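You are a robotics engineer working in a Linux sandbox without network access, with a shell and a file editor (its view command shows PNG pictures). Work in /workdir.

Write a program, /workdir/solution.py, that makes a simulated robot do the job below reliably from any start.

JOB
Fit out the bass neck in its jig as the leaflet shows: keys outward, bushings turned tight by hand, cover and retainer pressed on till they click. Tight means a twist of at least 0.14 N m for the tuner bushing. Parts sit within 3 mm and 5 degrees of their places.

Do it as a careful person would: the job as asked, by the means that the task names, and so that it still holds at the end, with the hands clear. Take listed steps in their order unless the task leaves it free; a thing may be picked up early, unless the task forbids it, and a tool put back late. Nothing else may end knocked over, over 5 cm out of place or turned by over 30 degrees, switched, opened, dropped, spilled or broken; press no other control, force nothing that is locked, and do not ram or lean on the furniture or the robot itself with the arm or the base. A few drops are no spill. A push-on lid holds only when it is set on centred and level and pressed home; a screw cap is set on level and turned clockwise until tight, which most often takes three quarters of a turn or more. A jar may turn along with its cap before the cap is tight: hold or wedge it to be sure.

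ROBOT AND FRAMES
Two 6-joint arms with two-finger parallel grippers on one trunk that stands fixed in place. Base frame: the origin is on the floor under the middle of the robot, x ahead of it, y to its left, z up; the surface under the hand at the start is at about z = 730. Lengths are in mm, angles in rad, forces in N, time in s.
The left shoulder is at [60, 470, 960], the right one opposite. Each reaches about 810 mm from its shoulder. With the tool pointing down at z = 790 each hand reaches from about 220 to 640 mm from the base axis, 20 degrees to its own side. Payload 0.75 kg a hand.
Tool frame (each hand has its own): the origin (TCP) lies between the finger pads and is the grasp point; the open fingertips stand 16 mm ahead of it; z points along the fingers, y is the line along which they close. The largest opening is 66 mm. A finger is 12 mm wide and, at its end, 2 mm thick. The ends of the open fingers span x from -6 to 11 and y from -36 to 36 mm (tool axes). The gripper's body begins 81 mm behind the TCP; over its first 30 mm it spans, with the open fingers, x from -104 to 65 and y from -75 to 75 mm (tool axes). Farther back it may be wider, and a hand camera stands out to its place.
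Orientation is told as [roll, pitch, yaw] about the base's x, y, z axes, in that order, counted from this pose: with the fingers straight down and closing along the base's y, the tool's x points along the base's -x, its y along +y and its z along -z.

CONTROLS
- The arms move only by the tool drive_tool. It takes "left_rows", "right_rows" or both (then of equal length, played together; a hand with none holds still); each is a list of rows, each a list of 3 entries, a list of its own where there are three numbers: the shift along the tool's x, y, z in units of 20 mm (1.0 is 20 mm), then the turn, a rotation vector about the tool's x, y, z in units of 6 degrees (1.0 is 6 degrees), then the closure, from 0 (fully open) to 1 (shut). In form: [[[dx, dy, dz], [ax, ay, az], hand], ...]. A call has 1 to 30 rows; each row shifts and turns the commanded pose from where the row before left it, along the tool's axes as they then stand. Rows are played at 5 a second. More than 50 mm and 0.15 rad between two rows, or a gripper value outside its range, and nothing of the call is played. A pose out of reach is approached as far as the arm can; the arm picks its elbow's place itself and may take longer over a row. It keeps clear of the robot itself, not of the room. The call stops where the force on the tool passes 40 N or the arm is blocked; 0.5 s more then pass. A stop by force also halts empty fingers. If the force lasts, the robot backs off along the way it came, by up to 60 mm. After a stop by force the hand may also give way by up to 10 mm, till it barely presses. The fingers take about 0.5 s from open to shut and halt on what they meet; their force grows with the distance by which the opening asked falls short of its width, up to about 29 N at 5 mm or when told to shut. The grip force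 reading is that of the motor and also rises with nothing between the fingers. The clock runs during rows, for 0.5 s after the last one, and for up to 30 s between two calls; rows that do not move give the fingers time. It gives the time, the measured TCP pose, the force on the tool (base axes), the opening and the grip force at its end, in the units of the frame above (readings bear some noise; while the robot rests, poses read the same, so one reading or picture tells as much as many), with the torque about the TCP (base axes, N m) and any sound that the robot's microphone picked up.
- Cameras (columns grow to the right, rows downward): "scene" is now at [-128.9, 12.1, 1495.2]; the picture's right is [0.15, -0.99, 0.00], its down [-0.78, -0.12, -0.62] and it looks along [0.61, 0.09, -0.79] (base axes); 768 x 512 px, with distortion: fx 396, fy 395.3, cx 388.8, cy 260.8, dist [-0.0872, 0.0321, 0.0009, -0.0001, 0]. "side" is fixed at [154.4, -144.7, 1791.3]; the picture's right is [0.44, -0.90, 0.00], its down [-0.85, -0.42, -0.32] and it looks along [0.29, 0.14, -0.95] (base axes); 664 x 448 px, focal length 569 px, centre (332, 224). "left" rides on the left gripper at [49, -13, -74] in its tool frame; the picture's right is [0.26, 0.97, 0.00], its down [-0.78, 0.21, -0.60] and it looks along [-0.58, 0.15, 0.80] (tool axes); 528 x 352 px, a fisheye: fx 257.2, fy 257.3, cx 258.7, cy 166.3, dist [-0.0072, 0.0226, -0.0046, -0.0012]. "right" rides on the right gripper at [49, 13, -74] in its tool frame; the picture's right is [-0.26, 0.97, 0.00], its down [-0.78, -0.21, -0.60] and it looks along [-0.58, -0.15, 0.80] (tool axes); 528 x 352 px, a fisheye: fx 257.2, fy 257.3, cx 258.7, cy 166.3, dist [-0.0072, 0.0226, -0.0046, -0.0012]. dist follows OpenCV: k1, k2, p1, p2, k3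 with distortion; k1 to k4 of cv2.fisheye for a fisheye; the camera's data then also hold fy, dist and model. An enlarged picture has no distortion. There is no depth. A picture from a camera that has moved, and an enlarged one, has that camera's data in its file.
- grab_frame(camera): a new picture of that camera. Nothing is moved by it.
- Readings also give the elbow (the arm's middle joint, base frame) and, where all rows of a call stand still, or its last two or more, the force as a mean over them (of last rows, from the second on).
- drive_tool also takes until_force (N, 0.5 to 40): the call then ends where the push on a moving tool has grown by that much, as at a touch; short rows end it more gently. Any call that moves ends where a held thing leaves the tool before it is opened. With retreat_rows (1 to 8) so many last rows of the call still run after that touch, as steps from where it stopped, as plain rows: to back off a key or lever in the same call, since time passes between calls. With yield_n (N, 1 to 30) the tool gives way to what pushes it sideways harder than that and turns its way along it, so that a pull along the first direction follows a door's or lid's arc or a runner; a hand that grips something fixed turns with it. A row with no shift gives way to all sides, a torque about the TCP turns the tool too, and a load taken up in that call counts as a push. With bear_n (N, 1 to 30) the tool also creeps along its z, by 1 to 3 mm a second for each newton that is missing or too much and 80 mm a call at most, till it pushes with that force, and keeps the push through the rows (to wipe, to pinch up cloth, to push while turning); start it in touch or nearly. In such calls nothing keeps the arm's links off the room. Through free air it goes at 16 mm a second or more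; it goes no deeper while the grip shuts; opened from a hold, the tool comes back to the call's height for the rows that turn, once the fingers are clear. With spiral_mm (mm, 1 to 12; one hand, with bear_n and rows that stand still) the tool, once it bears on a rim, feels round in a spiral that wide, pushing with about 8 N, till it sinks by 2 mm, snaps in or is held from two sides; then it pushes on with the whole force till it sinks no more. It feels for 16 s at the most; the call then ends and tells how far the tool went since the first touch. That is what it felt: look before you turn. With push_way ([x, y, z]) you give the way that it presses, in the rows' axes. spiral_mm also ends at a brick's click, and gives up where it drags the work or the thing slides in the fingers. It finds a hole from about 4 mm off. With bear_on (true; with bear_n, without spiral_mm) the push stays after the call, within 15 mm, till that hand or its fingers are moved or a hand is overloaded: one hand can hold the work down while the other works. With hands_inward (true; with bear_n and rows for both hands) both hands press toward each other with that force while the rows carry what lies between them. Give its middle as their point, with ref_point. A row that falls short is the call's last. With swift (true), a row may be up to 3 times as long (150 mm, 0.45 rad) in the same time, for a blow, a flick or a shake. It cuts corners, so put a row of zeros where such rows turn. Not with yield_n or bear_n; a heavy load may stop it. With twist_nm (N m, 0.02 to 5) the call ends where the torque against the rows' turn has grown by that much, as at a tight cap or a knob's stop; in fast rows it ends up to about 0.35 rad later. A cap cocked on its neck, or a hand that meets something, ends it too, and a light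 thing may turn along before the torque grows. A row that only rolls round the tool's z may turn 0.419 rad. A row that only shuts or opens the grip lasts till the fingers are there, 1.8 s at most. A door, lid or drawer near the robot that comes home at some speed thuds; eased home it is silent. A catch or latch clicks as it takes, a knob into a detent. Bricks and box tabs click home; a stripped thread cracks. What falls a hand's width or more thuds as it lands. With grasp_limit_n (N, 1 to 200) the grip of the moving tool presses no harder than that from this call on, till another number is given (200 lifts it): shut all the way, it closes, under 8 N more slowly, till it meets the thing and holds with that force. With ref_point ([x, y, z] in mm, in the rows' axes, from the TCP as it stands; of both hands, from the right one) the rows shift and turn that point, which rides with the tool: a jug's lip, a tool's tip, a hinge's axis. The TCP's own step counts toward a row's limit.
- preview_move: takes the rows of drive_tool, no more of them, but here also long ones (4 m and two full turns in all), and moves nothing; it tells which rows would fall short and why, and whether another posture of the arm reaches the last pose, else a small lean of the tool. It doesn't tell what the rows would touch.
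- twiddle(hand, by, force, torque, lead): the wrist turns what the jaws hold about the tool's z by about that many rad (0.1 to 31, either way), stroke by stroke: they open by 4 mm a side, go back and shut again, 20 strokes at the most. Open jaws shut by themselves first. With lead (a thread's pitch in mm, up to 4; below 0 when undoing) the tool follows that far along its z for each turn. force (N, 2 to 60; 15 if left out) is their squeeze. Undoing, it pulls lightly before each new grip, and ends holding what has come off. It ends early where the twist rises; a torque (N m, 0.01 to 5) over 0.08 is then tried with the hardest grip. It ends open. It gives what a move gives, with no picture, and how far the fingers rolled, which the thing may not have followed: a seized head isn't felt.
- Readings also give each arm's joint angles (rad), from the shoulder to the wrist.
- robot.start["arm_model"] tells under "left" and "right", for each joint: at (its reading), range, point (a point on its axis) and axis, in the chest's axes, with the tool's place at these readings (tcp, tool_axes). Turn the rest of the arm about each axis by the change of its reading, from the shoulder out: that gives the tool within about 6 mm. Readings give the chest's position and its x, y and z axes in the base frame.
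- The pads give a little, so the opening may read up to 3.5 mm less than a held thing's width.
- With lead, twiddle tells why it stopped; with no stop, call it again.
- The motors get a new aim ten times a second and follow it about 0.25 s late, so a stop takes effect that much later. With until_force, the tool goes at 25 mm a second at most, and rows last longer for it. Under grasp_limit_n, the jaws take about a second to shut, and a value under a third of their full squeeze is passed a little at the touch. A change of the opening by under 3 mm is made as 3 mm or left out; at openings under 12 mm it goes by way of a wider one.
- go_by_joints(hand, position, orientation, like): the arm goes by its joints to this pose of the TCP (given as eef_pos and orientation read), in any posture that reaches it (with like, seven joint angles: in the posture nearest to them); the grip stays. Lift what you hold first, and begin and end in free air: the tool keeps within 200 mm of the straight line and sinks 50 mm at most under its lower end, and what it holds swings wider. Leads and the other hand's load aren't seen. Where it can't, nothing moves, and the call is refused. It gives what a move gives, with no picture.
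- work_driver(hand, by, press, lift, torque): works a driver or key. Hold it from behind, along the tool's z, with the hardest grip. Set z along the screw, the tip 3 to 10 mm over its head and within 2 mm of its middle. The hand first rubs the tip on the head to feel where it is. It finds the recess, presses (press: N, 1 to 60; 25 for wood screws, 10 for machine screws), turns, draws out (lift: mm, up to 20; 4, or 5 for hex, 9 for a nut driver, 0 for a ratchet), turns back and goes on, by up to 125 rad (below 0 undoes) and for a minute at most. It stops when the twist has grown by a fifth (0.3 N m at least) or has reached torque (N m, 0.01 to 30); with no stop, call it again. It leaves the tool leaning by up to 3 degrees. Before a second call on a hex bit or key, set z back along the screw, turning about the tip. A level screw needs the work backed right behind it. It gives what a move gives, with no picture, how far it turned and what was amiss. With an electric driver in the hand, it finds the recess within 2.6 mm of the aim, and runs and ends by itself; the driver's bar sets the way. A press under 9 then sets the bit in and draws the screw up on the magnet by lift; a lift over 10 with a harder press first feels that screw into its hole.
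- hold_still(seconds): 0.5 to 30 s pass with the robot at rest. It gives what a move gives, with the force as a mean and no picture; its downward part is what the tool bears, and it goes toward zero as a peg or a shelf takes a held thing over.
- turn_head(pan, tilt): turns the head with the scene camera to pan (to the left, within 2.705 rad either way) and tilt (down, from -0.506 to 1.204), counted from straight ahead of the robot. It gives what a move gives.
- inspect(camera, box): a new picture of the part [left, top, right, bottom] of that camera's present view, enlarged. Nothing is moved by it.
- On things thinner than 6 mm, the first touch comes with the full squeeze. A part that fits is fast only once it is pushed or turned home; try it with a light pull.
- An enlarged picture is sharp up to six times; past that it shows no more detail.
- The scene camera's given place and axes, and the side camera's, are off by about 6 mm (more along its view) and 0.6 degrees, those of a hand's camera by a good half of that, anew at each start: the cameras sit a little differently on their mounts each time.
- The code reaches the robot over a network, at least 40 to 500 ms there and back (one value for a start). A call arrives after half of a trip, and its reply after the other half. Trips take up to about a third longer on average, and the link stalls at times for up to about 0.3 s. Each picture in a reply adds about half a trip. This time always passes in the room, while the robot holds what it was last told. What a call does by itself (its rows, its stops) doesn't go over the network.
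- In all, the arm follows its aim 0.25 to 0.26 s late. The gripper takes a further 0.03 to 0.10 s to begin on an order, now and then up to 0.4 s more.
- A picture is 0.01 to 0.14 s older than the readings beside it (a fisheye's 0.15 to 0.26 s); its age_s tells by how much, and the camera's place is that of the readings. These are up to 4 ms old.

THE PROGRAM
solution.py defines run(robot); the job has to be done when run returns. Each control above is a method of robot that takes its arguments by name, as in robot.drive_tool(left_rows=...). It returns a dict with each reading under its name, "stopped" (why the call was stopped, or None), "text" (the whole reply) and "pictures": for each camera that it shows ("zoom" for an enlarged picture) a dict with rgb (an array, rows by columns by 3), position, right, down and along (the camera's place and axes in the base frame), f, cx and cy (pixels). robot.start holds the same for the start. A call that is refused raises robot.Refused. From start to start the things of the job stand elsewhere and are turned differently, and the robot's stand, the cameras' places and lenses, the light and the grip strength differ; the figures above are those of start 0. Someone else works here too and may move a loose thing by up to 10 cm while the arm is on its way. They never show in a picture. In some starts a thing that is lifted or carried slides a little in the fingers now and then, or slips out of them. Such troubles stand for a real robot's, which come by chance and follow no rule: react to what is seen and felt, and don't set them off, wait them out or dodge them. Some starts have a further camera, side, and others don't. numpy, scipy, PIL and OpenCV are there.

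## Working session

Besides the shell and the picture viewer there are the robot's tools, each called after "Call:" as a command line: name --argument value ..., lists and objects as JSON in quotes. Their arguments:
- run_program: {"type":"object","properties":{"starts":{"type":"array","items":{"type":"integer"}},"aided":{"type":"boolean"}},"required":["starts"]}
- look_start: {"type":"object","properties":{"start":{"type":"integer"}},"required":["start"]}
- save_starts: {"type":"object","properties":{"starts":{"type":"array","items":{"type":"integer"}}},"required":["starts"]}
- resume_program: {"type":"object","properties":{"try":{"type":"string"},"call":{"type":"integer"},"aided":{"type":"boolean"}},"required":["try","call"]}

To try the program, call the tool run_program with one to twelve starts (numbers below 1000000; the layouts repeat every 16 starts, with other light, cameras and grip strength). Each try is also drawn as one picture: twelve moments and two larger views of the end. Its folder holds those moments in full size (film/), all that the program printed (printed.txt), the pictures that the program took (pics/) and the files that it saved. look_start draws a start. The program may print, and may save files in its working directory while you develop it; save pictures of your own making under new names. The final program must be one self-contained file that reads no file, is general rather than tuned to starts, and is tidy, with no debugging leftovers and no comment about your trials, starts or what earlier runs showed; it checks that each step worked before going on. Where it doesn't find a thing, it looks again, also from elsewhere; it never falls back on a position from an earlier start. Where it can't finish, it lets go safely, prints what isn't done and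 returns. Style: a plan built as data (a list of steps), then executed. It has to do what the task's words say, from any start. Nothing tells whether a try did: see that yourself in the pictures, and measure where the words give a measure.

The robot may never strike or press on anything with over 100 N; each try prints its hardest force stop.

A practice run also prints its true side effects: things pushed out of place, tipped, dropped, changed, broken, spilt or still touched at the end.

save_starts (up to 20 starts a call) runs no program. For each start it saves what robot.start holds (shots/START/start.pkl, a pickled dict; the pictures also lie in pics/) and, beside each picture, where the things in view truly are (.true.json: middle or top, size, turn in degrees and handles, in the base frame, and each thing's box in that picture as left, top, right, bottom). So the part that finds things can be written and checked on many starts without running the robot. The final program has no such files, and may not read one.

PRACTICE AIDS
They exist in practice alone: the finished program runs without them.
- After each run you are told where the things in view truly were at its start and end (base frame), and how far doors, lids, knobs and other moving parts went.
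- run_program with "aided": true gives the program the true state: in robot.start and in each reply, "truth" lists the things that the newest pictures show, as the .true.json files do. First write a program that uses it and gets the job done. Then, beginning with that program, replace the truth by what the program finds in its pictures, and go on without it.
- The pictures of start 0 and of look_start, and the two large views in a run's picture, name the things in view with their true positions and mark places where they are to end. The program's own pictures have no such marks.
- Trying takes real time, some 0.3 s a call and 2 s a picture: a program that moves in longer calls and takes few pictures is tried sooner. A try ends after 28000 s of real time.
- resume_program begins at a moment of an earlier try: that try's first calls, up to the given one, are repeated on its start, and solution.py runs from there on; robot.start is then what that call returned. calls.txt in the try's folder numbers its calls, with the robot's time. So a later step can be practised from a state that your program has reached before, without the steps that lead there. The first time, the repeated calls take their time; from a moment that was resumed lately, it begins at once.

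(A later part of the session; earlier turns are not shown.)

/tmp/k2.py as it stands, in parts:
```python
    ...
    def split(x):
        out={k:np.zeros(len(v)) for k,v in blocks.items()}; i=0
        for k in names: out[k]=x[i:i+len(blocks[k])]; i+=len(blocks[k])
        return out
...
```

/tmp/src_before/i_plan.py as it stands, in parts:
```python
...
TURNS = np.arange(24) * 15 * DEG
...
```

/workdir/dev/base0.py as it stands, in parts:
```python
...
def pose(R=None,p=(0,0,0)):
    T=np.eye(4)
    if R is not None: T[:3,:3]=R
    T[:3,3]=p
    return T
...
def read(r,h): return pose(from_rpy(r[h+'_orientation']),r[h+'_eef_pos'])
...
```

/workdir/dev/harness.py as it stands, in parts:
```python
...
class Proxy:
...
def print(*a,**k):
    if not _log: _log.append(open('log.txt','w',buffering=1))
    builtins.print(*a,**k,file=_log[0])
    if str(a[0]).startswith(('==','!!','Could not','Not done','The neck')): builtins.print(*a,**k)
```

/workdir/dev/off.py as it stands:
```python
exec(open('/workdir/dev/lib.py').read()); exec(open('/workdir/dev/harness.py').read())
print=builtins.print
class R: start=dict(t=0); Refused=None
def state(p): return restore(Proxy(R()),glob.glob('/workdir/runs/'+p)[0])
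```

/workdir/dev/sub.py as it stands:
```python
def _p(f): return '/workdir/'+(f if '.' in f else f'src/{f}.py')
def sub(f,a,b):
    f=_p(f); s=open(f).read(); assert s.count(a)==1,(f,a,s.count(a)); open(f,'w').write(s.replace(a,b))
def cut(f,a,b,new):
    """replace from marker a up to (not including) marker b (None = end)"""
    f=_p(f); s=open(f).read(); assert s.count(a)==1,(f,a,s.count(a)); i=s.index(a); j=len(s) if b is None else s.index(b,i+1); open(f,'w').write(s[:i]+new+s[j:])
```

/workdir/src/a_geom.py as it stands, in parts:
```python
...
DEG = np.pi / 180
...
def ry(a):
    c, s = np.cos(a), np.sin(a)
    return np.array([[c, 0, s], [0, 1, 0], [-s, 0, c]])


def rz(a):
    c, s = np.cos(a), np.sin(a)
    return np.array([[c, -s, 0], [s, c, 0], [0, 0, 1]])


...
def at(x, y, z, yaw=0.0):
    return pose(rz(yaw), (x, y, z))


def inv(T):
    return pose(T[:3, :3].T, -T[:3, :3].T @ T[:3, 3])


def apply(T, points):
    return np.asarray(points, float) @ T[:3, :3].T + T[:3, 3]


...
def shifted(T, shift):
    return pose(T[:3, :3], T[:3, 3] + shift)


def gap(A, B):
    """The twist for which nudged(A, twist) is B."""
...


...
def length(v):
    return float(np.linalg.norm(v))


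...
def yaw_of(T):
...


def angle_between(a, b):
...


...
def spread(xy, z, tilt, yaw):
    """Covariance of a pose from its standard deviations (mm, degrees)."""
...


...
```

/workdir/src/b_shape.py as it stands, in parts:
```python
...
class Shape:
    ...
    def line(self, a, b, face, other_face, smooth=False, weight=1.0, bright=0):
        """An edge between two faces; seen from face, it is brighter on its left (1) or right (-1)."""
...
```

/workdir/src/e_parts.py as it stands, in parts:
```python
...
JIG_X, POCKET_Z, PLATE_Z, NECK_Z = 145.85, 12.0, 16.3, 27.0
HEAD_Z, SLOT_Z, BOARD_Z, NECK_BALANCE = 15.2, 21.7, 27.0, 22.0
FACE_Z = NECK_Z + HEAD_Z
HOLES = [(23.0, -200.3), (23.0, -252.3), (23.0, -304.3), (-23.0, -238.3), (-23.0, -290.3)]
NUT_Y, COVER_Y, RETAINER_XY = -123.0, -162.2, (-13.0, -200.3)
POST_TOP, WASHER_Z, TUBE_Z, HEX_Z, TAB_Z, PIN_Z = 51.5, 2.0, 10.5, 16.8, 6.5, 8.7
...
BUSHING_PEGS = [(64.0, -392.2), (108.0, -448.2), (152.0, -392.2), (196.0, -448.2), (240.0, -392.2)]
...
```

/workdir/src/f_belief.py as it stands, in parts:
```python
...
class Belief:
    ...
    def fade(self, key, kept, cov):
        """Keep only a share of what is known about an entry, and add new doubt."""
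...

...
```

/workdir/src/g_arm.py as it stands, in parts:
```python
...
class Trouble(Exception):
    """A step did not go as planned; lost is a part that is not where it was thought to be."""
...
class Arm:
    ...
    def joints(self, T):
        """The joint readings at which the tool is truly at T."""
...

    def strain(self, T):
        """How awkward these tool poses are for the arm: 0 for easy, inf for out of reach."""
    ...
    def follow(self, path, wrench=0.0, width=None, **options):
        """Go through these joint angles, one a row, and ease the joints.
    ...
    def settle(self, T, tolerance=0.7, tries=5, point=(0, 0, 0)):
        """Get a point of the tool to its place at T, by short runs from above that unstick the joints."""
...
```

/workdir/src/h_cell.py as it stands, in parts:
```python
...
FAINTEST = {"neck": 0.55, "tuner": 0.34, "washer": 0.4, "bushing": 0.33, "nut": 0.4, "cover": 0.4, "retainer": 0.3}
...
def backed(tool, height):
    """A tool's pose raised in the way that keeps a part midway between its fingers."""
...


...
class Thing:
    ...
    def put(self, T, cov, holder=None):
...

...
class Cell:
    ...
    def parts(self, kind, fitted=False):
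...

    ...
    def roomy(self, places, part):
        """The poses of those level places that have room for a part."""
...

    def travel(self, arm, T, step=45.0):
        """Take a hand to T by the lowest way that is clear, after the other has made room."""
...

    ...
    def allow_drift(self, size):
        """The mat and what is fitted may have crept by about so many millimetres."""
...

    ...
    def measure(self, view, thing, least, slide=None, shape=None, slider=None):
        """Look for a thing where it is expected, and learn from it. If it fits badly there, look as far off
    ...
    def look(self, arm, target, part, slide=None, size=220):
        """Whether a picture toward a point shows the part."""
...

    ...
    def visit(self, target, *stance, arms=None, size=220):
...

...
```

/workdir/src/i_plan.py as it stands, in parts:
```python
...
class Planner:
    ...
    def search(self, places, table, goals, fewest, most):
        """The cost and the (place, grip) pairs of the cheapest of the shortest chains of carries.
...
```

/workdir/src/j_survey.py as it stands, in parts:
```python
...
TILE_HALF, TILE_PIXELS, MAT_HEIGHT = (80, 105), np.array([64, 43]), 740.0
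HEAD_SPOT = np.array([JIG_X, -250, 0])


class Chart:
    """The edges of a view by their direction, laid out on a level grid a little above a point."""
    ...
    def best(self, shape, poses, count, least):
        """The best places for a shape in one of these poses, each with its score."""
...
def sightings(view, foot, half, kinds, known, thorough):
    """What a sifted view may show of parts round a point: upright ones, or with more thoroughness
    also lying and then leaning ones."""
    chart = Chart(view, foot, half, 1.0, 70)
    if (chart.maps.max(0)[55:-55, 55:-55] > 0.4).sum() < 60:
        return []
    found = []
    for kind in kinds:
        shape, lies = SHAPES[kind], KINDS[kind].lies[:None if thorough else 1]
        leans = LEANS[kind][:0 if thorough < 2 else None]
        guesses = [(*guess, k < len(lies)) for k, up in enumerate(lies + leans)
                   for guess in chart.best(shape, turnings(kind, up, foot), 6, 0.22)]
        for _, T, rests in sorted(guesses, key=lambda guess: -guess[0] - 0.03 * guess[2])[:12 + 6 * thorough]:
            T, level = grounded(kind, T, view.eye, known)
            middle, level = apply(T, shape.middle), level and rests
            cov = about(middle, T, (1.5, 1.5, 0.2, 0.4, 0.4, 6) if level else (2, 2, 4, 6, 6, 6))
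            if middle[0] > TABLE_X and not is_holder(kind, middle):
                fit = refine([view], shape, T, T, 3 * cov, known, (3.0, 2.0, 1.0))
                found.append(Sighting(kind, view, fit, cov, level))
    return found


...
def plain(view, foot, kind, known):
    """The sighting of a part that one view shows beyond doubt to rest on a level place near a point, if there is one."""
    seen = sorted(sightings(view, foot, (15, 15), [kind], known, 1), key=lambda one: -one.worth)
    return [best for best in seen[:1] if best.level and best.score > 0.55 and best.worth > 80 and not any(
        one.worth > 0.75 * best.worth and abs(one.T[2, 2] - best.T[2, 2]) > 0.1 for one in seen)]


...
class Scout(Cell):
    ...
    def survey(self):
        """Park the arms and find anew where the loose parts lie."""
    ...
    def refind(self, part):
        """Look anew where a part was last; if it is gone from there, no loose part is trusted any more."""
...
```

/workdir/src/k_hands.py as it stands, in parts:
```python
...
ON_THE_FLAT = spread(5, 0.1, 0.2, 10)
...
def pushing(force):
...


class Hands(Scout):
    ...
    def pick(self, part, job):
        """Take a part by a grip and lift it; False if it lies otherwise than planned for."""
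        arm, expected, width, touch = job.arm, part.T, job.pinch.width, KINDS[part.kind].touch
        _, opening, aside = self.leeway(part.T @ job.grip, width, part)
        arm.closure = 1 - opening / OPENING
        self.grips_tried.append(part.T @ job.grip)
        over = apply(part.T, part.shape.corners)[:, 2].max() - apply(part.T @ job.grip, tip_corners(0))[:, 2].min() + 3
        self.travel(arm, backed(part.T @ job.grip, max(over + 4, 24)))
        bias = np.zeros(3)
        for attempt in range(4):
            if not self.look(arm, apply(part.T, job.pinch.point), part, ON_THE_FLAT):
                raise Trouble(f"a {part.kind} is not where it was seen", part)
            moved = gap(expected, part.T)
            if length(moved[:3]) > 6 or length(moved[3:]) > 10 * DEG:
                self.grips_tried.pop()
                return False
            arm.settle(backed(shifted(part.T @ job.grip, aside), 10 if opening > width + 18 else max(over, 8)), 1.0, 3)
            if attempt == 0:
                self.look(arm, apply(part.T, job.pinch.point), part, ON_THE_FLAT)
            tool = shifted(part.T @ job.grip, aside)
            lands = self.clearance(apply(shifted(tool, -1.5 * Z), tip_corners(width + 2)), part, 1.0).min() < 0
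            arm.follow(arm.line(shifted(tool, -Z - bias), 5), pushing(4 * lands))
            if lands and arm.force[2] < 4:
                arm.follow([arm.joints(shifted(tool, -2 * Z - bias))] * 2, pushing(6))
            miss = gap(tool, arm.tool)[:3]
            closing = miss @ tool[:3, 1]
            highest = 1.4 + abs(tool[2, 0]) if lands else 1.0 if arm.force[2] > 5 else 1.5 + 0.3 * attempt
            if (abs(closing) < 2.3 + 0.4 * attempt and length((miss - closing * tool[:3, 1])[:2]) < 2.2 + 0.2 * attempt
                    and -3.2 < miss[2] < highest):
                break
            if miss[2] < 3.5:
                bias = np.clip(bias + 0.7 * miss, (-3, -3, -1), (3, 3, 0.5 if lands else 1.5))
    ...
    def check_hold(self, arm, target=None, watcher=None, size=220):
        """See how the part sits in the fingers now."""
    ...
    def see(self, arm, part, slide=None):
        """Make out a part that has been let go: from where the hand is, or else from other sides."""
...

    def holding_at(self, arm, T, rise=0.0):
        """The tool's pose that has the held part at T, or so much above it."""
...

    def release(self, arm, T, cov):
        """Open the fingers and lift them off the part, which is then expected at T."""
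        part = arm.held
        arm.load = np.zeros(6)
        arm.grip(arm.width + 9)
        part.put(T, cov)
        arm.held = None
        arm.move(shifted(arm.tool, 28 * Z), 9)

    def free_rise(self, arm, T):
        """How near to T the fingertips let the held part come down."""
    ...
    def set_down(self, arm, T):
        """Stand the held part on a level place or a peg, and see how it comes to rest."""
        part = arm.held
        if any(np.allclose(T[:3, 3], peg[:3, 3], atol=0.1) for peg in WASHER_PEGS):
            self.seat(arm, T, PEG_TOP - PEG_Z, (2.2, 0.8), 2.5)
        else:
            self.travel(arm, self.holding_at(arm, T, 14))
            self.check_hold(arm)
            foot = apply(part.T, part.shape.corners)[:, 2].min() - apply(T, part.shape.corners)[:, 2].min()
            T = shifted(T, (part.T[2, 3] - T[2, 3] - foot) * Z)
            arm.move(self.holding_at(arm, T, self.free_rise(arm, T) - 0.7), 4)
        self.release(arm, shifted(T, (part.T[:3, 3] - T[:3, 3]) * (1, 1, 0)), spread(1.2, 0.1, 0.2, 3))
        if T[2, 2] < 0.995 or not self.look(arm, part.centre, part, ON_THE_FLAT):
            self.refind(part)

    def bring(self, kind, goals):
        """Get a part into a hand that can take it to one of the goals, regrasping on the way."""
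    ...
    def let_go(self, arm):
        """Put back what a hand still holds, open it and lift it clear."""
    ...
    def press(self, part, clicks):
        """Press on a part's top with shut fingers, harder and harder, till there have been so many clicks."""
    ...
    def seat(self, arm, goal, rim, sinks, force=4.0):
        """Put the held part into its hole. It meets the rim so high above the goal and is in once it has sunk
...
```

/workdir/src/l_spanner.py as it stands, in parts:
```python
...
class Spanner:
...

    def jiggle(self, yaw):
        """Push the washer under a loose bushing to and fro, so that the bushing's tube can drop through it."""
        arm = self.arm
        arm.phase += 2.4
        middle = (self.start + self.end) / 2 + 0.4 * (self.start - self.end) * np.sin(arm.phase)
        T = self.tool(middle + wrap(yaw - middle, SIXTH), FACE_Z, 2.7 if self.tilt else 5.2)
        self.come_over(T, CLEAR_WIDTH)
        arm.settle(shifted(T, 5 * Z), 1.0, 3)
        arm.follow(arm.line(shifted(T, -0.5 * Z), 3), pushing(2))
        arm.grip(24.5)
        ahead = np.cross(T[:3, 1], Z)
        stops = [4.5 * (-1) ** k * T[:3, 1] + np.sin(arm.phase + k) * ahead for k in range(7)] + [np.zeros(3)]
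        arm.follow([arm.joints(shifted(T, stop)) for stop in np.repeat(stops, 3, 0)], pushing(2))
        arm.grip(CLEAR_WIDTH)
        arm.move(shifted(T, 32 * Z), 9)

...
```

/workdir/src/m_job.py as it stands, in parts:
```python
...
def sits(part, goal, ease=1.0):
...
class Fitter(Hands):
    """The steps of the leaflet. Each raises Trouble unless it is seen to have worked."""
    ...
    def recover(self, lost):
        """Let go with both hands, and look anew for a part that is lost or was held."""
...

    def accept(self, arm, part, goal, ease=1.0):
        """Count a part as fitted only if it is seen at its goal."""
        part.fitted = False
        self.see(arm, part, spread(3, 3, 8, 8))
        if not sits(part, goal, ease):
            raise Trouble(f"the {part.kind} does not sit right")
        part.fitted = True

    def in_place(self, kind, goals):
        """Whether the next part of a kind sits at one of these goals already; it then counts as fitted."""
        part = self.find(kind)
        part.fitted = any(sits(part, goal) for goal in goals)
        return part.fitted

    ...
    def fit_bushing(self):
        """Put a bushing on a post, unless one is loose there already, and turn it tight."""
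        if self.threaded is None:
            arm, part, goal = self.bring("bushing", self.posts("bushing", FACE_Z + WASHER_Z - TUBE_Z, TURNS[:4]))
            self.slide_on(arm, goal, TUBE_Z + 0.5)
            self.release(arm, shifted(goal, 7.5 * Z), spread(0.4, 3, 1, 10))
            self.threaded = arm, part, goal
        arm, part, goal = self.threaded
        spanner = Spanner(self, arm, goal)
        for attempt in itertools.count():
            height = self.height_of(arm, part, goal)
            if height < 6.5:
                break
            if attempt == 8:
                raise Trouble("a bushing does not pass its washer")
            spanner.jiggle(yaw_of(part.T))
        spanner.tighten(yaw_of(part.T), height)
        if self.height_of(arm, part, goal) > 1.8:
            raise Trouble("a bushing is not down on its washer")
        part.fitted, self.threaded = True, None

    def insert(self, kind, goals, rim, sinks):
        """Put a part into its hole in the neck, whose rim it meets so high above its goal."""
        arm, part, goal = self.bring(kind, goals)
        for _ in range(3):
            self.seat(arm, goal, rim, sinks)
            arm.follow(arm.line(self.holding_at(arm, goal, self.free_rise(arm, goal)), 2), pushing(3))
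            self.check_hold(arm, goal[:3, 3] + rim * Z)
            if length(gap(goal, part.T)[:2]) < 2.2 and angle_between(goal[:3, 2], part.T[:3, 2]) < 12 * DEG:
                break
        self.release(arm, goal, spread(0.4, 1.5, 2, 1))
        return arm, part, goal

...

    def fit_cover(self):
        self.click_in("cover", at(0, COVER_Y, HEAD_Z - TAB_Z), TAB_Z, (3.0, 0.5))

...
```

```bash
cd /workdir; dev/lf 061_start447 795 870 150; echo ------; dev/lf 061_start437 885 960 150
```

```text
[796] look r kit:0.96/721 nut:0.77/716 d[-0.19 -0.18 0.03 | -1.8 1.3 0.0]
[798] look r kit:0.96/699 nut:0.75/804
[799] push [-0.07 -0.43 0.12] F [-1.6 -2.9 0.1] w 66.1 Mz -0.01
[800] grip 0 -> 44.4 8.2
[802] look r kit:0.95/531 nut:0.75/776 d[-0.46 -0.91 -0.71 | -4.9 3.6 -0.3]
[803] grip 0 -> 43.8 32.2
[805] look r kit:0.78/314 neck:0.77/910 nut:0.70/672
[808] look r kit:0.72/274 neck:0.76/1015 nut:0.71/669
[810] push [-1.84 0.89 -0.41] F [2.6 4. 5.] w 43.8 Mz -0.01
[811] push [-1.76 0.77 0.92] F [0.7 -0.5 5.6] w 43.8 Mz -0.03
[812] look r kit:0.69/233 neck:0.75/944 nut:0.70/669
[814] look r kit:0.74/323 neck:0.78/981 nut:0.69/671
[818] look r kit:0.70/245 neck:0.73/1005 nut:0.68/667
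[820] push [-1.72 0.68 -0.4] F [1. 2.6 4.6] w 43.8 Mz -0.04
[821] push [-1.64 0.69 0.6] F [4.5 6.1 5.9] w 43.8 Mz -0.04
[822] look r kit:0.71/229 neck:0.73/943 nut:0.70/669
[823] grip 53 -> 52.8 0.0
[825] look r kit:0.76/374 neck:0.75/1163 nut:0.76/605 d[-1.09 -0.01 1.97 | 0.0 -2.2 -0.0]
Could not set the nut in its slot: the nut does not sit right.
!! at call 825
[826] grip 53 -> 52.8 0.1
#### step 18 set the nut in its slot call 827 t 2003.6
#### step 19 press the cover on call 827 t 2003.6
[831] examine cover [-53. -501. -9.] -> 'cover',([-51.1,-498.8,-6.7]),([-0.28,-0.21,0.94]),-150)] ['cover:0.57/362'] calls 4
[831] t=2014.0 plan cover right final=True from [-51. -499. -7.] to [145. -162. 36.] tilt -21 -35 st [311,566] w=30.8 d=2.7 poor=False
[841] examine cover [-52. -500. -10.] -> 'cover',([-57.5,-513.7,-8.4]),([-0.61,0.01,0.79]),-139)] ['cover:0.66/350 d[-0.13 0.06 -0.22 | -1.1 1.0 0.2]'
[841] shove True
[841] t=2044.3 plan cover right final=False from [-57. -514. -8.] to [-0. -305. 8.] tilt -32 2 st [348,445] w=30.8 d=2.7 poor=False
[843] look r cover:0.84/494
[846] look r cover:0.83/546
[847] push [-0.54 -0.44 -0.68] F [-0.2 -0.5 -0.7] w 51.1 Mz -0.00
[848] grip 0 -> 30.4 8.3
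[850] look r cover:0.89/488
[851] grip 0 -> 29.7 32.4
[853] look r kit:0.98/412 cover:0.71/465 d[-0.07 -0.44 -0.56 | 1.4 -0.2 0.3]
[855] grip 39 -> 38.8 0.1
[858] examine cover [-1. -300. 0.] -> 'cover',([0.3,-308.3,2.]),([0.63,-0.01,0.77]),93)] ['cover:0.75/393'] calls 2
[858] t=2091.5 plan cover right final=False from [0. -308. 2.] to [0. -220. 0.] tilt 14 -25 st [384,443] w=30.8 d=2.7 poor=False
[860] look r cover:0.77/392
[864] look r cover:0.78/413
[865] push [0.33 -0.41 1.06] F [0.3 -0.2 -0.1] w 50.8 Mz 0.02
[866] grip 0 -> 30.4 8.8
[868] look r cover:0.87/323
[869] grip 0 -> 29.7 31.6
------
[885] examine cover [-28. -493. -4.] -> 'cover',([-30.4,-489.3,0.3]),([0.06,-0. ,1.]),54)] ['cover:0.63/368'] calls 4
[885] t=2240.3 plan cover right final=True from [-30. -489. 0.] to [146. -163. 36.] tilt 3 0 st [244,559] w=30.8 d=2.7 poor=False
[887] look r kit:0.96/431 cover:0.77/486
[891] look r kit:0.94/330 cover:0.77/542
[892] push [0.18 -0.24 0.31] F [-0.9 0.3 -0.9] w 51.1 Mz -0.03
[893] grip 0 -> 30.4 7.8
[895] look r kit:0.96/338 cover:0.79/457 d[0.17 -0.40 0.66 | -4.1 2.5 0.2]
[896] grip 0 -> 29.7 30.9
[898] look r kit:0.88/339 neck:0.81/785 cover:0.77/457 d[-1.65 0.29 -1.07 | -0.2 -4.5 -0.9]
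[902] look r kit:0.92/356 neck:0.84/783 cover:0.77/456
[904] push [0.5 0.2 -1.1] F [6.3 6.6 7.9] w 29.7 Mz 0.01
[905] push [0.34 -0.13 0.4] F [4.3 3.5 2.3] w 29.7 Mz -0.03
[906] look r kit:0.92/331 neck:0.80/706 cover:0.75/459
[907] grip 39 -> 38.4 0.2
[909] look r kit:0.93/350 neck:0.77/750 cover:0.66/375 d[1.08 -0.00 4.97 | -0.6 -10.4 0.5]
Could not press the cover on: the cover is not in its hole.
!! at call 909
[910] grip 40 -> 38.6 0.0
#### step 19 press the cover on call 911 t 2299.8
[911] t=2299.8 plan cover right final=True from [147. -163. 41.] to [146. -162. 36.] tilt 25 15 st [494,520] w=30.8 d=2.7 poor=False
[913] look r neck:0.72/823 cover:0.84/519 d[-2.43 0.08 -1.03 | -0.1 4.8 -0.7]
[916] look r kit:0.89/282 neck:0.70/743 cover:0.82/522 d[0.20 -0.00 -0.45 | -0.1 1.7 -0.0]
[917] push [-0.08 0.3 3.75] F [0.9 0.2 1.3] w 41.6 Mz -0.03
[919] look r kit:0.88/267 neck:0.69/752 cover:0.79/515
[922] push [1.15 -0.79 4.61] F [-2.6 -2.6 3.1] w 41.4 Mz 0.02
[924] look r kit:0.84/274 neck:0.65/768 cover:0.79/531
[927] push [2.4 0.44 5.72] F [-2. -3.6 1.3] w 41.4 Mz 0.02
[929] look r kit:0.87/287 neck:0.69/755 cover:0.78/522
[932] push [2.58 0.44 5.29] F [0.6 -0.5 3.3] w 41.2 Mz 0.05
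Could not press the cover on: the fingers do not get round the cover.
!! at call 933
[934] grip 42 -> 41.6 0.1
#### step 19 press the cover on call 935 t 2347.2
[935] t=2347.2 plan cover right final=True from [145. -162. 39.] to [146. -162. 36.] tilt -17 -15 st [511,515] w=30.8 d=2.7 poor=False
[937] look r kit:0.87/365 neck:0.77/759 cover:0.79/474 d[0.53 -0.10 -0.69 | 0.3 0.4 0.1]
[941] look r kit:0.67/135 neck:0.73/761 cover:0.81/544
[942] push [0.84 -1.38 1.9] F [-4.9 -7.3 2.4] w 37.5 Mz -0.04
[943] push [1.15 -1.13 2.65] F [-4.26 -5.44 8.24] w 37.0 Mz 0.02
[944] grip 0 -> 30.4 9.5
[946] look r kit:0.87/284 neck:0.78/619 cover:0.81/464 d[0.03 -0.05 0.21 | 0.2 3.8 -0.6]
[947] grip 0 -> 29.7 31.2
[949] look r kit:0.73/138 neck:0.82/652 cover:0.80/440
[951] look r kit:0.73/127 neck:0.80/638 cover:0.79/441
[953] push [1.14 1.04 4.07] F [3.1 3. 6.2] w 29.7 Mz 0.02
[954] push [0.25 -0.45 -0.08] F [-0.42 -1.95 0.56] w 29.7 Mz -0.04
[955] push [-0.27 -0.7 1.03] F [-5.2 -6.9 0.8] w 29.7 Mz 0.02
[956] look r kit:0.76/123 neck:0.78/645 cover:0.84/443
[957] grip 39 -> 38.2 0.2
[959] look r kit:0.87/399 neck:0.78/755 cover:0.80/465 d[0.25 -0.20 2.63 | 0.5 -0.2 0.1]
```

```bash
cd /workdir; python3 - <<'E'
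import re,glob
n=0;bad=[]
for f in sorted(glob.glob('runs/061_start*/log.txt')):
    L=open(f).read().split('\n')
    for i,l in enumerate(L):
        m=re.search(r'plan (\w+) ',l)
        if m and 'final=' in l:
            k=m[1]; seq=L[i+1:i+5]
            if len(seq)>2 and 'look' in seq[0] and 'settle' in seq[1] and 'look' in seq[2]:
                n+=1
                if re.search(k+r':[\d.]+/\d+!',seq[2]): bad.append((f[14:17],seq[0].strip()[:110],seq[2].strip()[:110]))
print(n,len(bad))
for b in bad: print(*b,sep='\n   ')
E
```

```text
348 1
437
   [68] look l tuner:0.73/1054
   [72] look l tuner:0.07/986!
```

```bash
cd /workdir; cp -r src backup/src_061A; python3 - <<'E'
exec(open('/workdir/dev/sub.py').read())
# B
sub('j_survey','''HEAD_SPOT = np.array([JIG_X, -250, 0])
''','''HEAD_SPOT = np.array([JIG_X, -250, 0])
# A lying bushing looks much like one with the same hexagon and its tube at the other end.
END_FOR_END = at(0, 0, TUBE_Z + HEX_Z) @ pose(ry(np.pi))
''')
sub('j_survey','''        for _, T, rests in sorted(guesses, key=lambda guess: -guess[0] - 0.03 * guess[2])[:12 + 6 * thorough]:
''','''        guesses = sorted(guesses, key=lambda guess: -guess[0] - 0.03 * guess[2])[:12 + 6 * thorough]
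        guesses += [(score, T @ END_FOR_END, rests) for score, T, rests in guesses[:6] if kind == "bushing" and abs(T[2, 2]) < 0.1]
        for _, T, rests in guesses:
''')
sub('j_survey','''one.worth > 0.75 * best.worth and abs(one.T[2, 2] - best.T[2, 2]) > 0.1 for one in seen)]''',
 '''one.worth > 0.75 * best.worth and angle_between(one.T[:3, 2], best.T[:3, 2]) > 0.4 for one in seen)]''')
# C
sub('k_hands','''        part = arm.held
        if any(np.allclose''','''        part = arm.held
        upright = min(T[2, 2], (arm.taken_at @ self.belief[part])[2, 2]) > 0.995
        if any(np.allclose''')
sub('k_hands','''        if T[2, 2] < 0.995 or not self.look(arm, part.centre, part, ON_THE_FLAT):''','''        if not (upright and self.look(arm, part.centre, part, ON_THE_FLAT)):''')
# D
sub('k_hands','''        bias = np.zeros(3)
        for attempt in range(4):
            if not self.look(arm, apply(part.T, job.pinch.point), part, ON_THE_FLAT):
                raise Trouble(f"a {part.kind} is not where it was seen", part)
            moved = gap(expected, part.T)
            if length(moved[:3]) > 6 or length(moved[3:]) > 10 * DEG:
                self.grips_tried.pop()
                return False
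            arm.settle(backed(shifted(part.T @ job.grip, aside), 10 if opening > width + 18 else max(over, 8)), 1.0, 3)
            if attempt == 0:
                self.look(arm, apply(part.T, job.pinch.point), part, ON_THE_FLAT)
''','''        bias = np.zeros(3)

        def sight():
            if not self.look(arm, apply(part.T, job.pinch.point), part, ON_THE_FLAT):
                raise Trouble(f"a {part.kind} is not where it was seen", part)

        for attempt in range(4):
            sight()
            moved = gap(expected, part.T)
            if length(moved[:3]) > 6 or length(moved[3:]) > 10 * DEG:
                self.grips_tried.pop()
                return False
            arm.settle(backed(shifted(part.T @ job.grip, aside), 10 if opening > width + 18 else max(over, 8)), 1.0, 3)
            if attempt == 0:
                sight()
''')
# E
cut('m_job','    def accept(self','    def in_place','''    def confirm(self, arm, part, test):
        """Whether a part that has been let go is seen to pass a test: at once, or else after looks from two more sides."""
        self.see(arm, part, spread(3, 3, 8, 8))
        if not test():
            self.belief.fade(part, 1.0, spread(1, 1.5, 4, 2))
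            for swing in (60, -60):
                self.measure(self.visit(part.centre, 60, swing, 10), part, FAINTEST[part.kind])
        return test()

    def accept(self, arm, part, goal, ease=1.0):
        """Count a part as fitted only if it is seen at its goal."""
        part.fitted = False
        if not self.confirm(arm, part, lambda: sits(part, goal, ease)):
            raise Trouble(f"the {part.kind} does not sit right")
        part.fitted = True

''')
# F
cut('m_job','    def insert(self','    def fit_cover','''    def insert(self, kind, homes, rim, sinks):
        """Put a part into its hole in the neck, whose rim it meets so high above its home there.
        Only the nut is free to land too far along, which a new try makes up for."""
        before, bias = self.neck.T, np.zeros(3)
        arm, part, goal = self.bring(kind, [before @ home for home in homes])
        home = inv(before) @ goal
        for slack in (1.3, 1.6, 2.2) if kind == "nut" else (2.2,) * 3:
            aim = shifted(self.neck.T @ home, -bias)
            self.seat(arm, aim, rim, sinks)
            arm.follow(arm.line(self.holding_at(arm, aim, self.free_rise(arm, aim)), 2), pushing(3))
            self.check_hold(arm, aim[:3, 3] + rim * Z)
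            goal = self.neck.T @ home
            miss = gap(goal, part.T)[:2]
            if length(miss) < slack and angle_between(goal[:3, 2], part.T[:3, 2]) < 12 * DEG:
                break
            bias[0] += 0.7 * np.clip(miss[0], -2.5, 2.5) * (kind == "nut")
        self.release(arm, goal, spread(0.4, 1.5, 2, 1))
        return arm, part, goal

    def fit_nut(self):
        homes = [at(0, NUT_Y, SLOT_Z, turn) for turn in (0, np.pi)]
        if not self.in_place("nut", [self.neck.T @ home for home in homes]):
            self.accept(*self.insert("nut", homes, BOARD_Z - SLOT_Z, (3.5, 1.5)))

    def click_in(self, kind, home, rim, sinks):
        clicks = self.clicks_due.setdefault(kind, self.clicks + 1)
        if self.clicks >= clicks and self.in_place(kind, [self.neck.T @ home]):
            return
        arm, part, goal = self.insert(kind, [home], rim, sinks)
        if not self.confirm(arm, part, lambda: length(gap(goal, part.T)[:3] * (1, 1, 0.4)) < 2):
            raise Trouble(f"the {kind} is not in its hole")
        arm = self.press(part, clicks)
        if self.clicks < clicks:
            raise Trouble(f"the {kind} does not click")
        part.put(goal, spread(0.4, 1, 1, 1))
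        self.accept(arm, part, goal)

''')
E
dev/lf 061_start447 520 600 150 | head -70
```

```text
[522] push [-0.23 0.44 1.39] F [0.2 -0.6 3.7] w 33.6 Mz -0.01
[523] grip 24 -> 24.8 0.6
[524] push [0.17 0.63 1.09] F [0.11 0.46 1.02] w 24.8 Mz -0.04
[525] grip 34 -> 33.6 0.1
[527] look r kit:0.96/335 neck:0.81/953 tuner:0.65/559 bushing:0.70/624 d[0.13 -0.07 3.81 | -0.1 0.1 0.1]
[531] push [-0.5 -0.74 1.33] F [-1.6 -2.7 0.5] w 33.6 Mz 0.00
[532] grip 24 -> 24.8 0.1
[533] push [-1.42 0.87 0.81] F [-0.11 1.86 1.89] w 24.8 Mz -0.04
[534] grip 34 -> 33.9 0.4
[536] look r kit:0.89/512 neck:0.89/818 tuner:0.56/425 bushing:0.66/625 d[0.07 -0.44 4.00 | -0.2 0.3 -0.3]
[539] push [0.99 0.63 1.45] F [1.6 2.3 1.] w 33.9 Mz 0.04
[540] grip 24 -> 24.8 0.1
[541] push [-0.12 1.23 1.56] F [2.06 3.01 1.3] w 24.8 Mz 0.00
[542] grip 34 -> 33.9 0.0
[544] look r kit:0.89/477 neck:0.89/832 tuner:0.55/398! bushing:0.65/618 d[0.10 -0.51 3.91 | -0.2 0.3 0.2]
[548] push [0.69 -0.64 1.32] F [-2.1 -2.7 3.2] w 33.6 Mz -0.00
[549] grip 24 -> 24.8 0.1
[550] push [-0.17 0.05 1.65] F [-2.83 -2.46 0.92] w 24.8 Mz 0.01
[551] grip 34 -> 33.6 0.1
[553] look r kit:0.95/336 neck:0.81/936 tuner:0.65/561 bushing:0.69/623 d[0.54 -0.16 3.64 | -0.1 0.1 0.3]
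[556] push [1.04 0.21 1.1] F [1.8 2.9 6.3] w 33.9 Mz -0.03
[557] grip 24 -> 24.8 0.1
[558] push [-0.64 1.07 0.76] F [-0.33 1.09 1.84] w 24.8 Mz 0.01
[559] grip 34 -> 33.9 0.1
[561] look r kit:0.87/475 neck:0.90/832 tuner:0.55/400 bushing:0.64/627 d[0.08 -0.39 3.95 | -0.2 0.3 -0.4]
Could not turn bushing 3 tight: a bushing does not pass its washer.
!! at call 561
[562] grip 40 -> 39.9 0.2
#### step 15 turn bushing 3 tight call 563 t 1306.0
spanner right tilt 20 from 110 to -10 stretch [530,492,530]
[564] look r kit:0.93/203 neck:0.83/977 tuner:0.52/185! bushing:0.72/589 d[0.02 -0.25 3.70 | -0.1 0.2 0.2]
[568] push [0.57 0.46 1.29] F [-1. -0.3 3.2] w 33.6 Mz 0.03
[569] grip 24 -> 24.5 0.2
[570] push [-1.13 -0.26 1.75] F [-1.68 -1.76 0.65] w 24.5 Mz -0.02
[571] grip 34 -> 33.6 0.0
[573] look r kit:0.95/339 neck:0.83/985 tuner:0.68/552 bushing:0.64/646 d[0.12 -0.29 2.95 | -0.6 0.1 -1.8]
[577] push [-0.6 -0.36 1.19] F [0.5 -0.6 2.7] w 33.6 Mz -0.01
[578] grip 24 -> 24.5 0.1
[579] push [-1.83 -1.24 1.46] F [-4.07 -3.75 0.29] w 24.5 Mz -0.07
[580] grip 34 -> 33.6 0.0
[582] look r kit:0.96/344 neck:0.83/943 tuner:0.68/563 bushing:0.71/589 d[0.24 -0.27 -2.49 | -0.0 -0.0 0.7]
[585] push [0.87 -1.37 -0.04] F [1.3 -3.4 -4.3] w 18.2 Mz 0.02
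[586] push [-1.15 0.3 0.24] F [-1.1 -1.1 -0.7] w 33.9 Mz -0.03
[587] push [1.03 -1.11 0.28] F [-3.4 -8. -4.6] w 18.2 Mz 0.02
[588] push [-0.12 0.38 1.96] F [-4.2 -3.8 -0.3] w 33.9 Mz -0.02
[590] push [1.27 -1.42 -0.52] F [-1.6 -6. -6.2] w 18.2 Mz 0.09
[591] push [0.75 0.45 1.61] F [-2. -1.7 0.6] w 33.9 Mz 0.01
[592] push [1.89 -1.31 -0.56] F [3.5 3.3 -0.2] w 17.8 Mz 0.04
[593] push [0.01 0.45 -0.32] F [2.2 2.1 0.5] w 33.9 Mz 0.05
[594] push [1.26 -1.59 -0.85] F [-1.2 -5.3 -4.8] w 18.2 Mz 0.06
[595] push [0.09 -0.42 -0.01] F [-0.9 -0.8 -0.8] w 33.9 Mz -0.01
[596] push [1.49 -1.5 -0.35] F [-1.7 -3.9 -4.2] w 18.2 Mz 0.02
[597] push [0.26 0.28 1.7] F [-5.1 -3.4 -0.2] w 33.9 Mz -0.01
[598] push [1.79 -1.21 -0.69] F [0.3 -2.4 -4.6] w 17.8 Mz 0.01
[599] push [-0.02 -0.61 -1.13] F [-3.4 -2.4 -1.2] w 33.9 Mz 0.03
[600] push [1.45 -1.32 -0.09] F [0.3 0.1 -0.9] w 18.2 Mz 0.01
```

```bash
cd /workdir; python3 - <<'E'
exec(open('/workdir/dev/sub.py').read())
sub('m_job','''        self.see(arm, part, spread(3, 3, 8, 8))
        if not test():''','''        slide = spread(3, 3, 8, 8)
        self.see(arm, part, slide)
        if not test():''')
sub('m_job','''self.measure(self.visit(part.centre, 60, swing, 10), part, FAINTEST[part.kind])''','''self.measure(self.visit(part.centre, 60, swing, 10), part, FAINTEST[part.kind], slide)''')
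sub('l_spanner','''    def jiggle(self, yaw):
        """Push the washer under a loose bushing to and fro, so that the bushing's tube can drop through it."""
        arm = self.arm
''','''    def jiggle(self, yaw, attempt):
        """Push the washer under a loose bushing to and fro, so that the bushing's tube can drop through it.
        With each attempt the fingertips bear down more, lest they ride over the washer."""
        arm, sink, bearing = self.arm, min(0.25 * attempt, 1.0) * Z, pushing(min(2 + attempt, 5.5))
''')
sub('l_spanner','''arm.follow(arm.line(shifted(T, -0.5 * Z), 3), pushing(2))''','''arm.follow(arm.line(shifted(T, -0.5 * Z - sink), 3), bearing)''')
sub('l_spanner','''arm.follow([arm.joints(shifted(T, stop)) for stop in np.repeat(stops, 3, 0)], pushing(2))''','''arm.follow([arm.joints(shifted(T, stop - sink)) for stop in np.repeat(stops, 3, 0)], bearing)''')
sub('m_job','spanner.jiggle(yaw_of(part.T))','spanner.jiggle(yaw_of(part.T), attempt)')
E
cat > dev/e30.py <<'E'
def run(robot):
    import traceback
    rb=Proxy(robot); f=Fitter(rb); f.survey(); rng=np.random.default_rng(int(abs(robot.start['left_eef_pos'][0])*10))
    for t in f.parts('bushing'):
        if min(length(t.T[:2,3]-p) for p in BUSHING_PEGS)<6 and t.T[2,2]>.9: t.fitted=True
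    goals=[at(JIG_X+x,y,FACE_Z+WASHER_Z-TUBE_Z,a) for x,y in HOLES[4:] for a in TURNS[:4]]
    for cycle in range(3):
        c0=rb.calls
        for k in range(4):
            f.allow_drift(.3)
            try:
                arm,part,goal=f.bring('bushing',goals); break
            except Trouble as e:
                print(f'Could not: {e}'); f.recover(e.lost)
        else: print('!! gave up',rb.calls); break
        print(f'== cycle {cycle} ok in {rb.calls-c0} calls, {k} troubles')
        if cycle==2 or rb.calls>330: f.let_go(arm); break
        spots=f.roomy([(rng.uniform(-40,60),rng.uniform(-360,-140),0) for _ in range(8)]+[(rng.uniform(90,240),rng.uniform(-375,-350),0) for _ in range(3)],part)
        S=spots[rng.integers(len(spots))]; p=S[:3,3]
        # tumble it: tip the hand and open
        G=inv(f.belief[part]); opts=[]
        for a in TURNS:
            for b in (50,60,70,80):
                for c in TURNS[::2]:
                    U=at(p[0],p[1],16)@pose(rz(a)@ry(b*DEG)@rz(c)); W=U@G
                    if W[2,2]<-.55 and abs(W[2,1])<.5: opts.append((float(arm.strain(W))-b/40,W))
        W=min(opts,key=lambda o:o[0])[1]
        try:
            f.travel(arm,W); f.release(arm,part.T,spread(5,5,20,20)); f.refind(part)
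        except Trouble as e: print(f'Could not: {e}'); f.recover(e.lost)
    print('== done',rb.calls)
E
dev/mk dev/e30.py; python3 -c "import pyflakes" 2>&1; (U=1 timeout 250 python3 dev/pl.py bushing 10 1 > /tmp/u1.txt 2>&1 &) ; timeout 250 python3 dev/p16.py 7 8 2>&1 | tail -50 | cut -c1-160; cat /tmp/u1.txt
```

```text
Traceback (most recent call last):
  File "<string>", line 1, in <module>
    import pyflakes
ModuleNotFoundError: No module named 'pyflakes'
7 tL45:57R20:52 tL25:53R20:53 tL35:55R25:51 tL25:52R25:54 tL25:54R25:54 nL30:56 wR35:54 wL16:53R35:54 wR45:56 wL15:53R35:54 wL15:53R35:54 bR5:49/0x180:51 bR15:4
8 tL30:54 tL30:54 tL35:57 tL10:49R25:53 tL45:57 nL5:48 wL30:54 wL30:54 wL40:55 wL40:55 wL45:58 bR10:52/0x180:54 bR21:52/20x120:54 bR15:53/25x120:54 bR21:54/25x6
L7 [ -10. -287.   17.] up[-0. -0. -1.] yaw82  R50>40:43c0(90) R45>45:46c0(0) 2s
L0 [ 96. -67.  17.] up[-0. -0. -1.] yaw26  R50>40:52c0(90) R40>50:44c0(0) 2s
L14 [ -2. -71.  17.] up[-0. -0. -1.] yaw-153  L50>40:43c0(90) L35>55:53c0(0) 3s
L7 [ -31. -196.   17.] up[-0. -0. -1.] yaw-18  R40>50:44c0(90) R45>45:46c0(0) 3s
L5 [ -26. -115.   17.] up[-0. -0. -1.] yaw-15  R50>40:40c0(90) R40>50:42c0(0) 2s
L9 [ -48. -195.   17.] up[-0. -0. -1.] yaw-71  R50>40:47c0(90) R40>50:42c0(0) 3s
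L7 [ 226. -126.   17.] up[-0. -0. -1.] yaw-5  !FAIL[ 226. -126.   17.][ 0.  0. -1.] 7s
L10 [  13. -124.   17.] up[-0. -0. -1.] yaw25  L50>40:44c0(90) R40>50:53c0(0) 3s
L2 [  45. -177.   17.] up[-0. -0. -1.] yaw72  R50>40:45c0(90) R35>55:41c0(0) 5s
L10 [  76. -400.   17.] up[-0. -0. -1.] yaw-106  R50>40:44c0(90) R40>50:42c0(0) 2s
```

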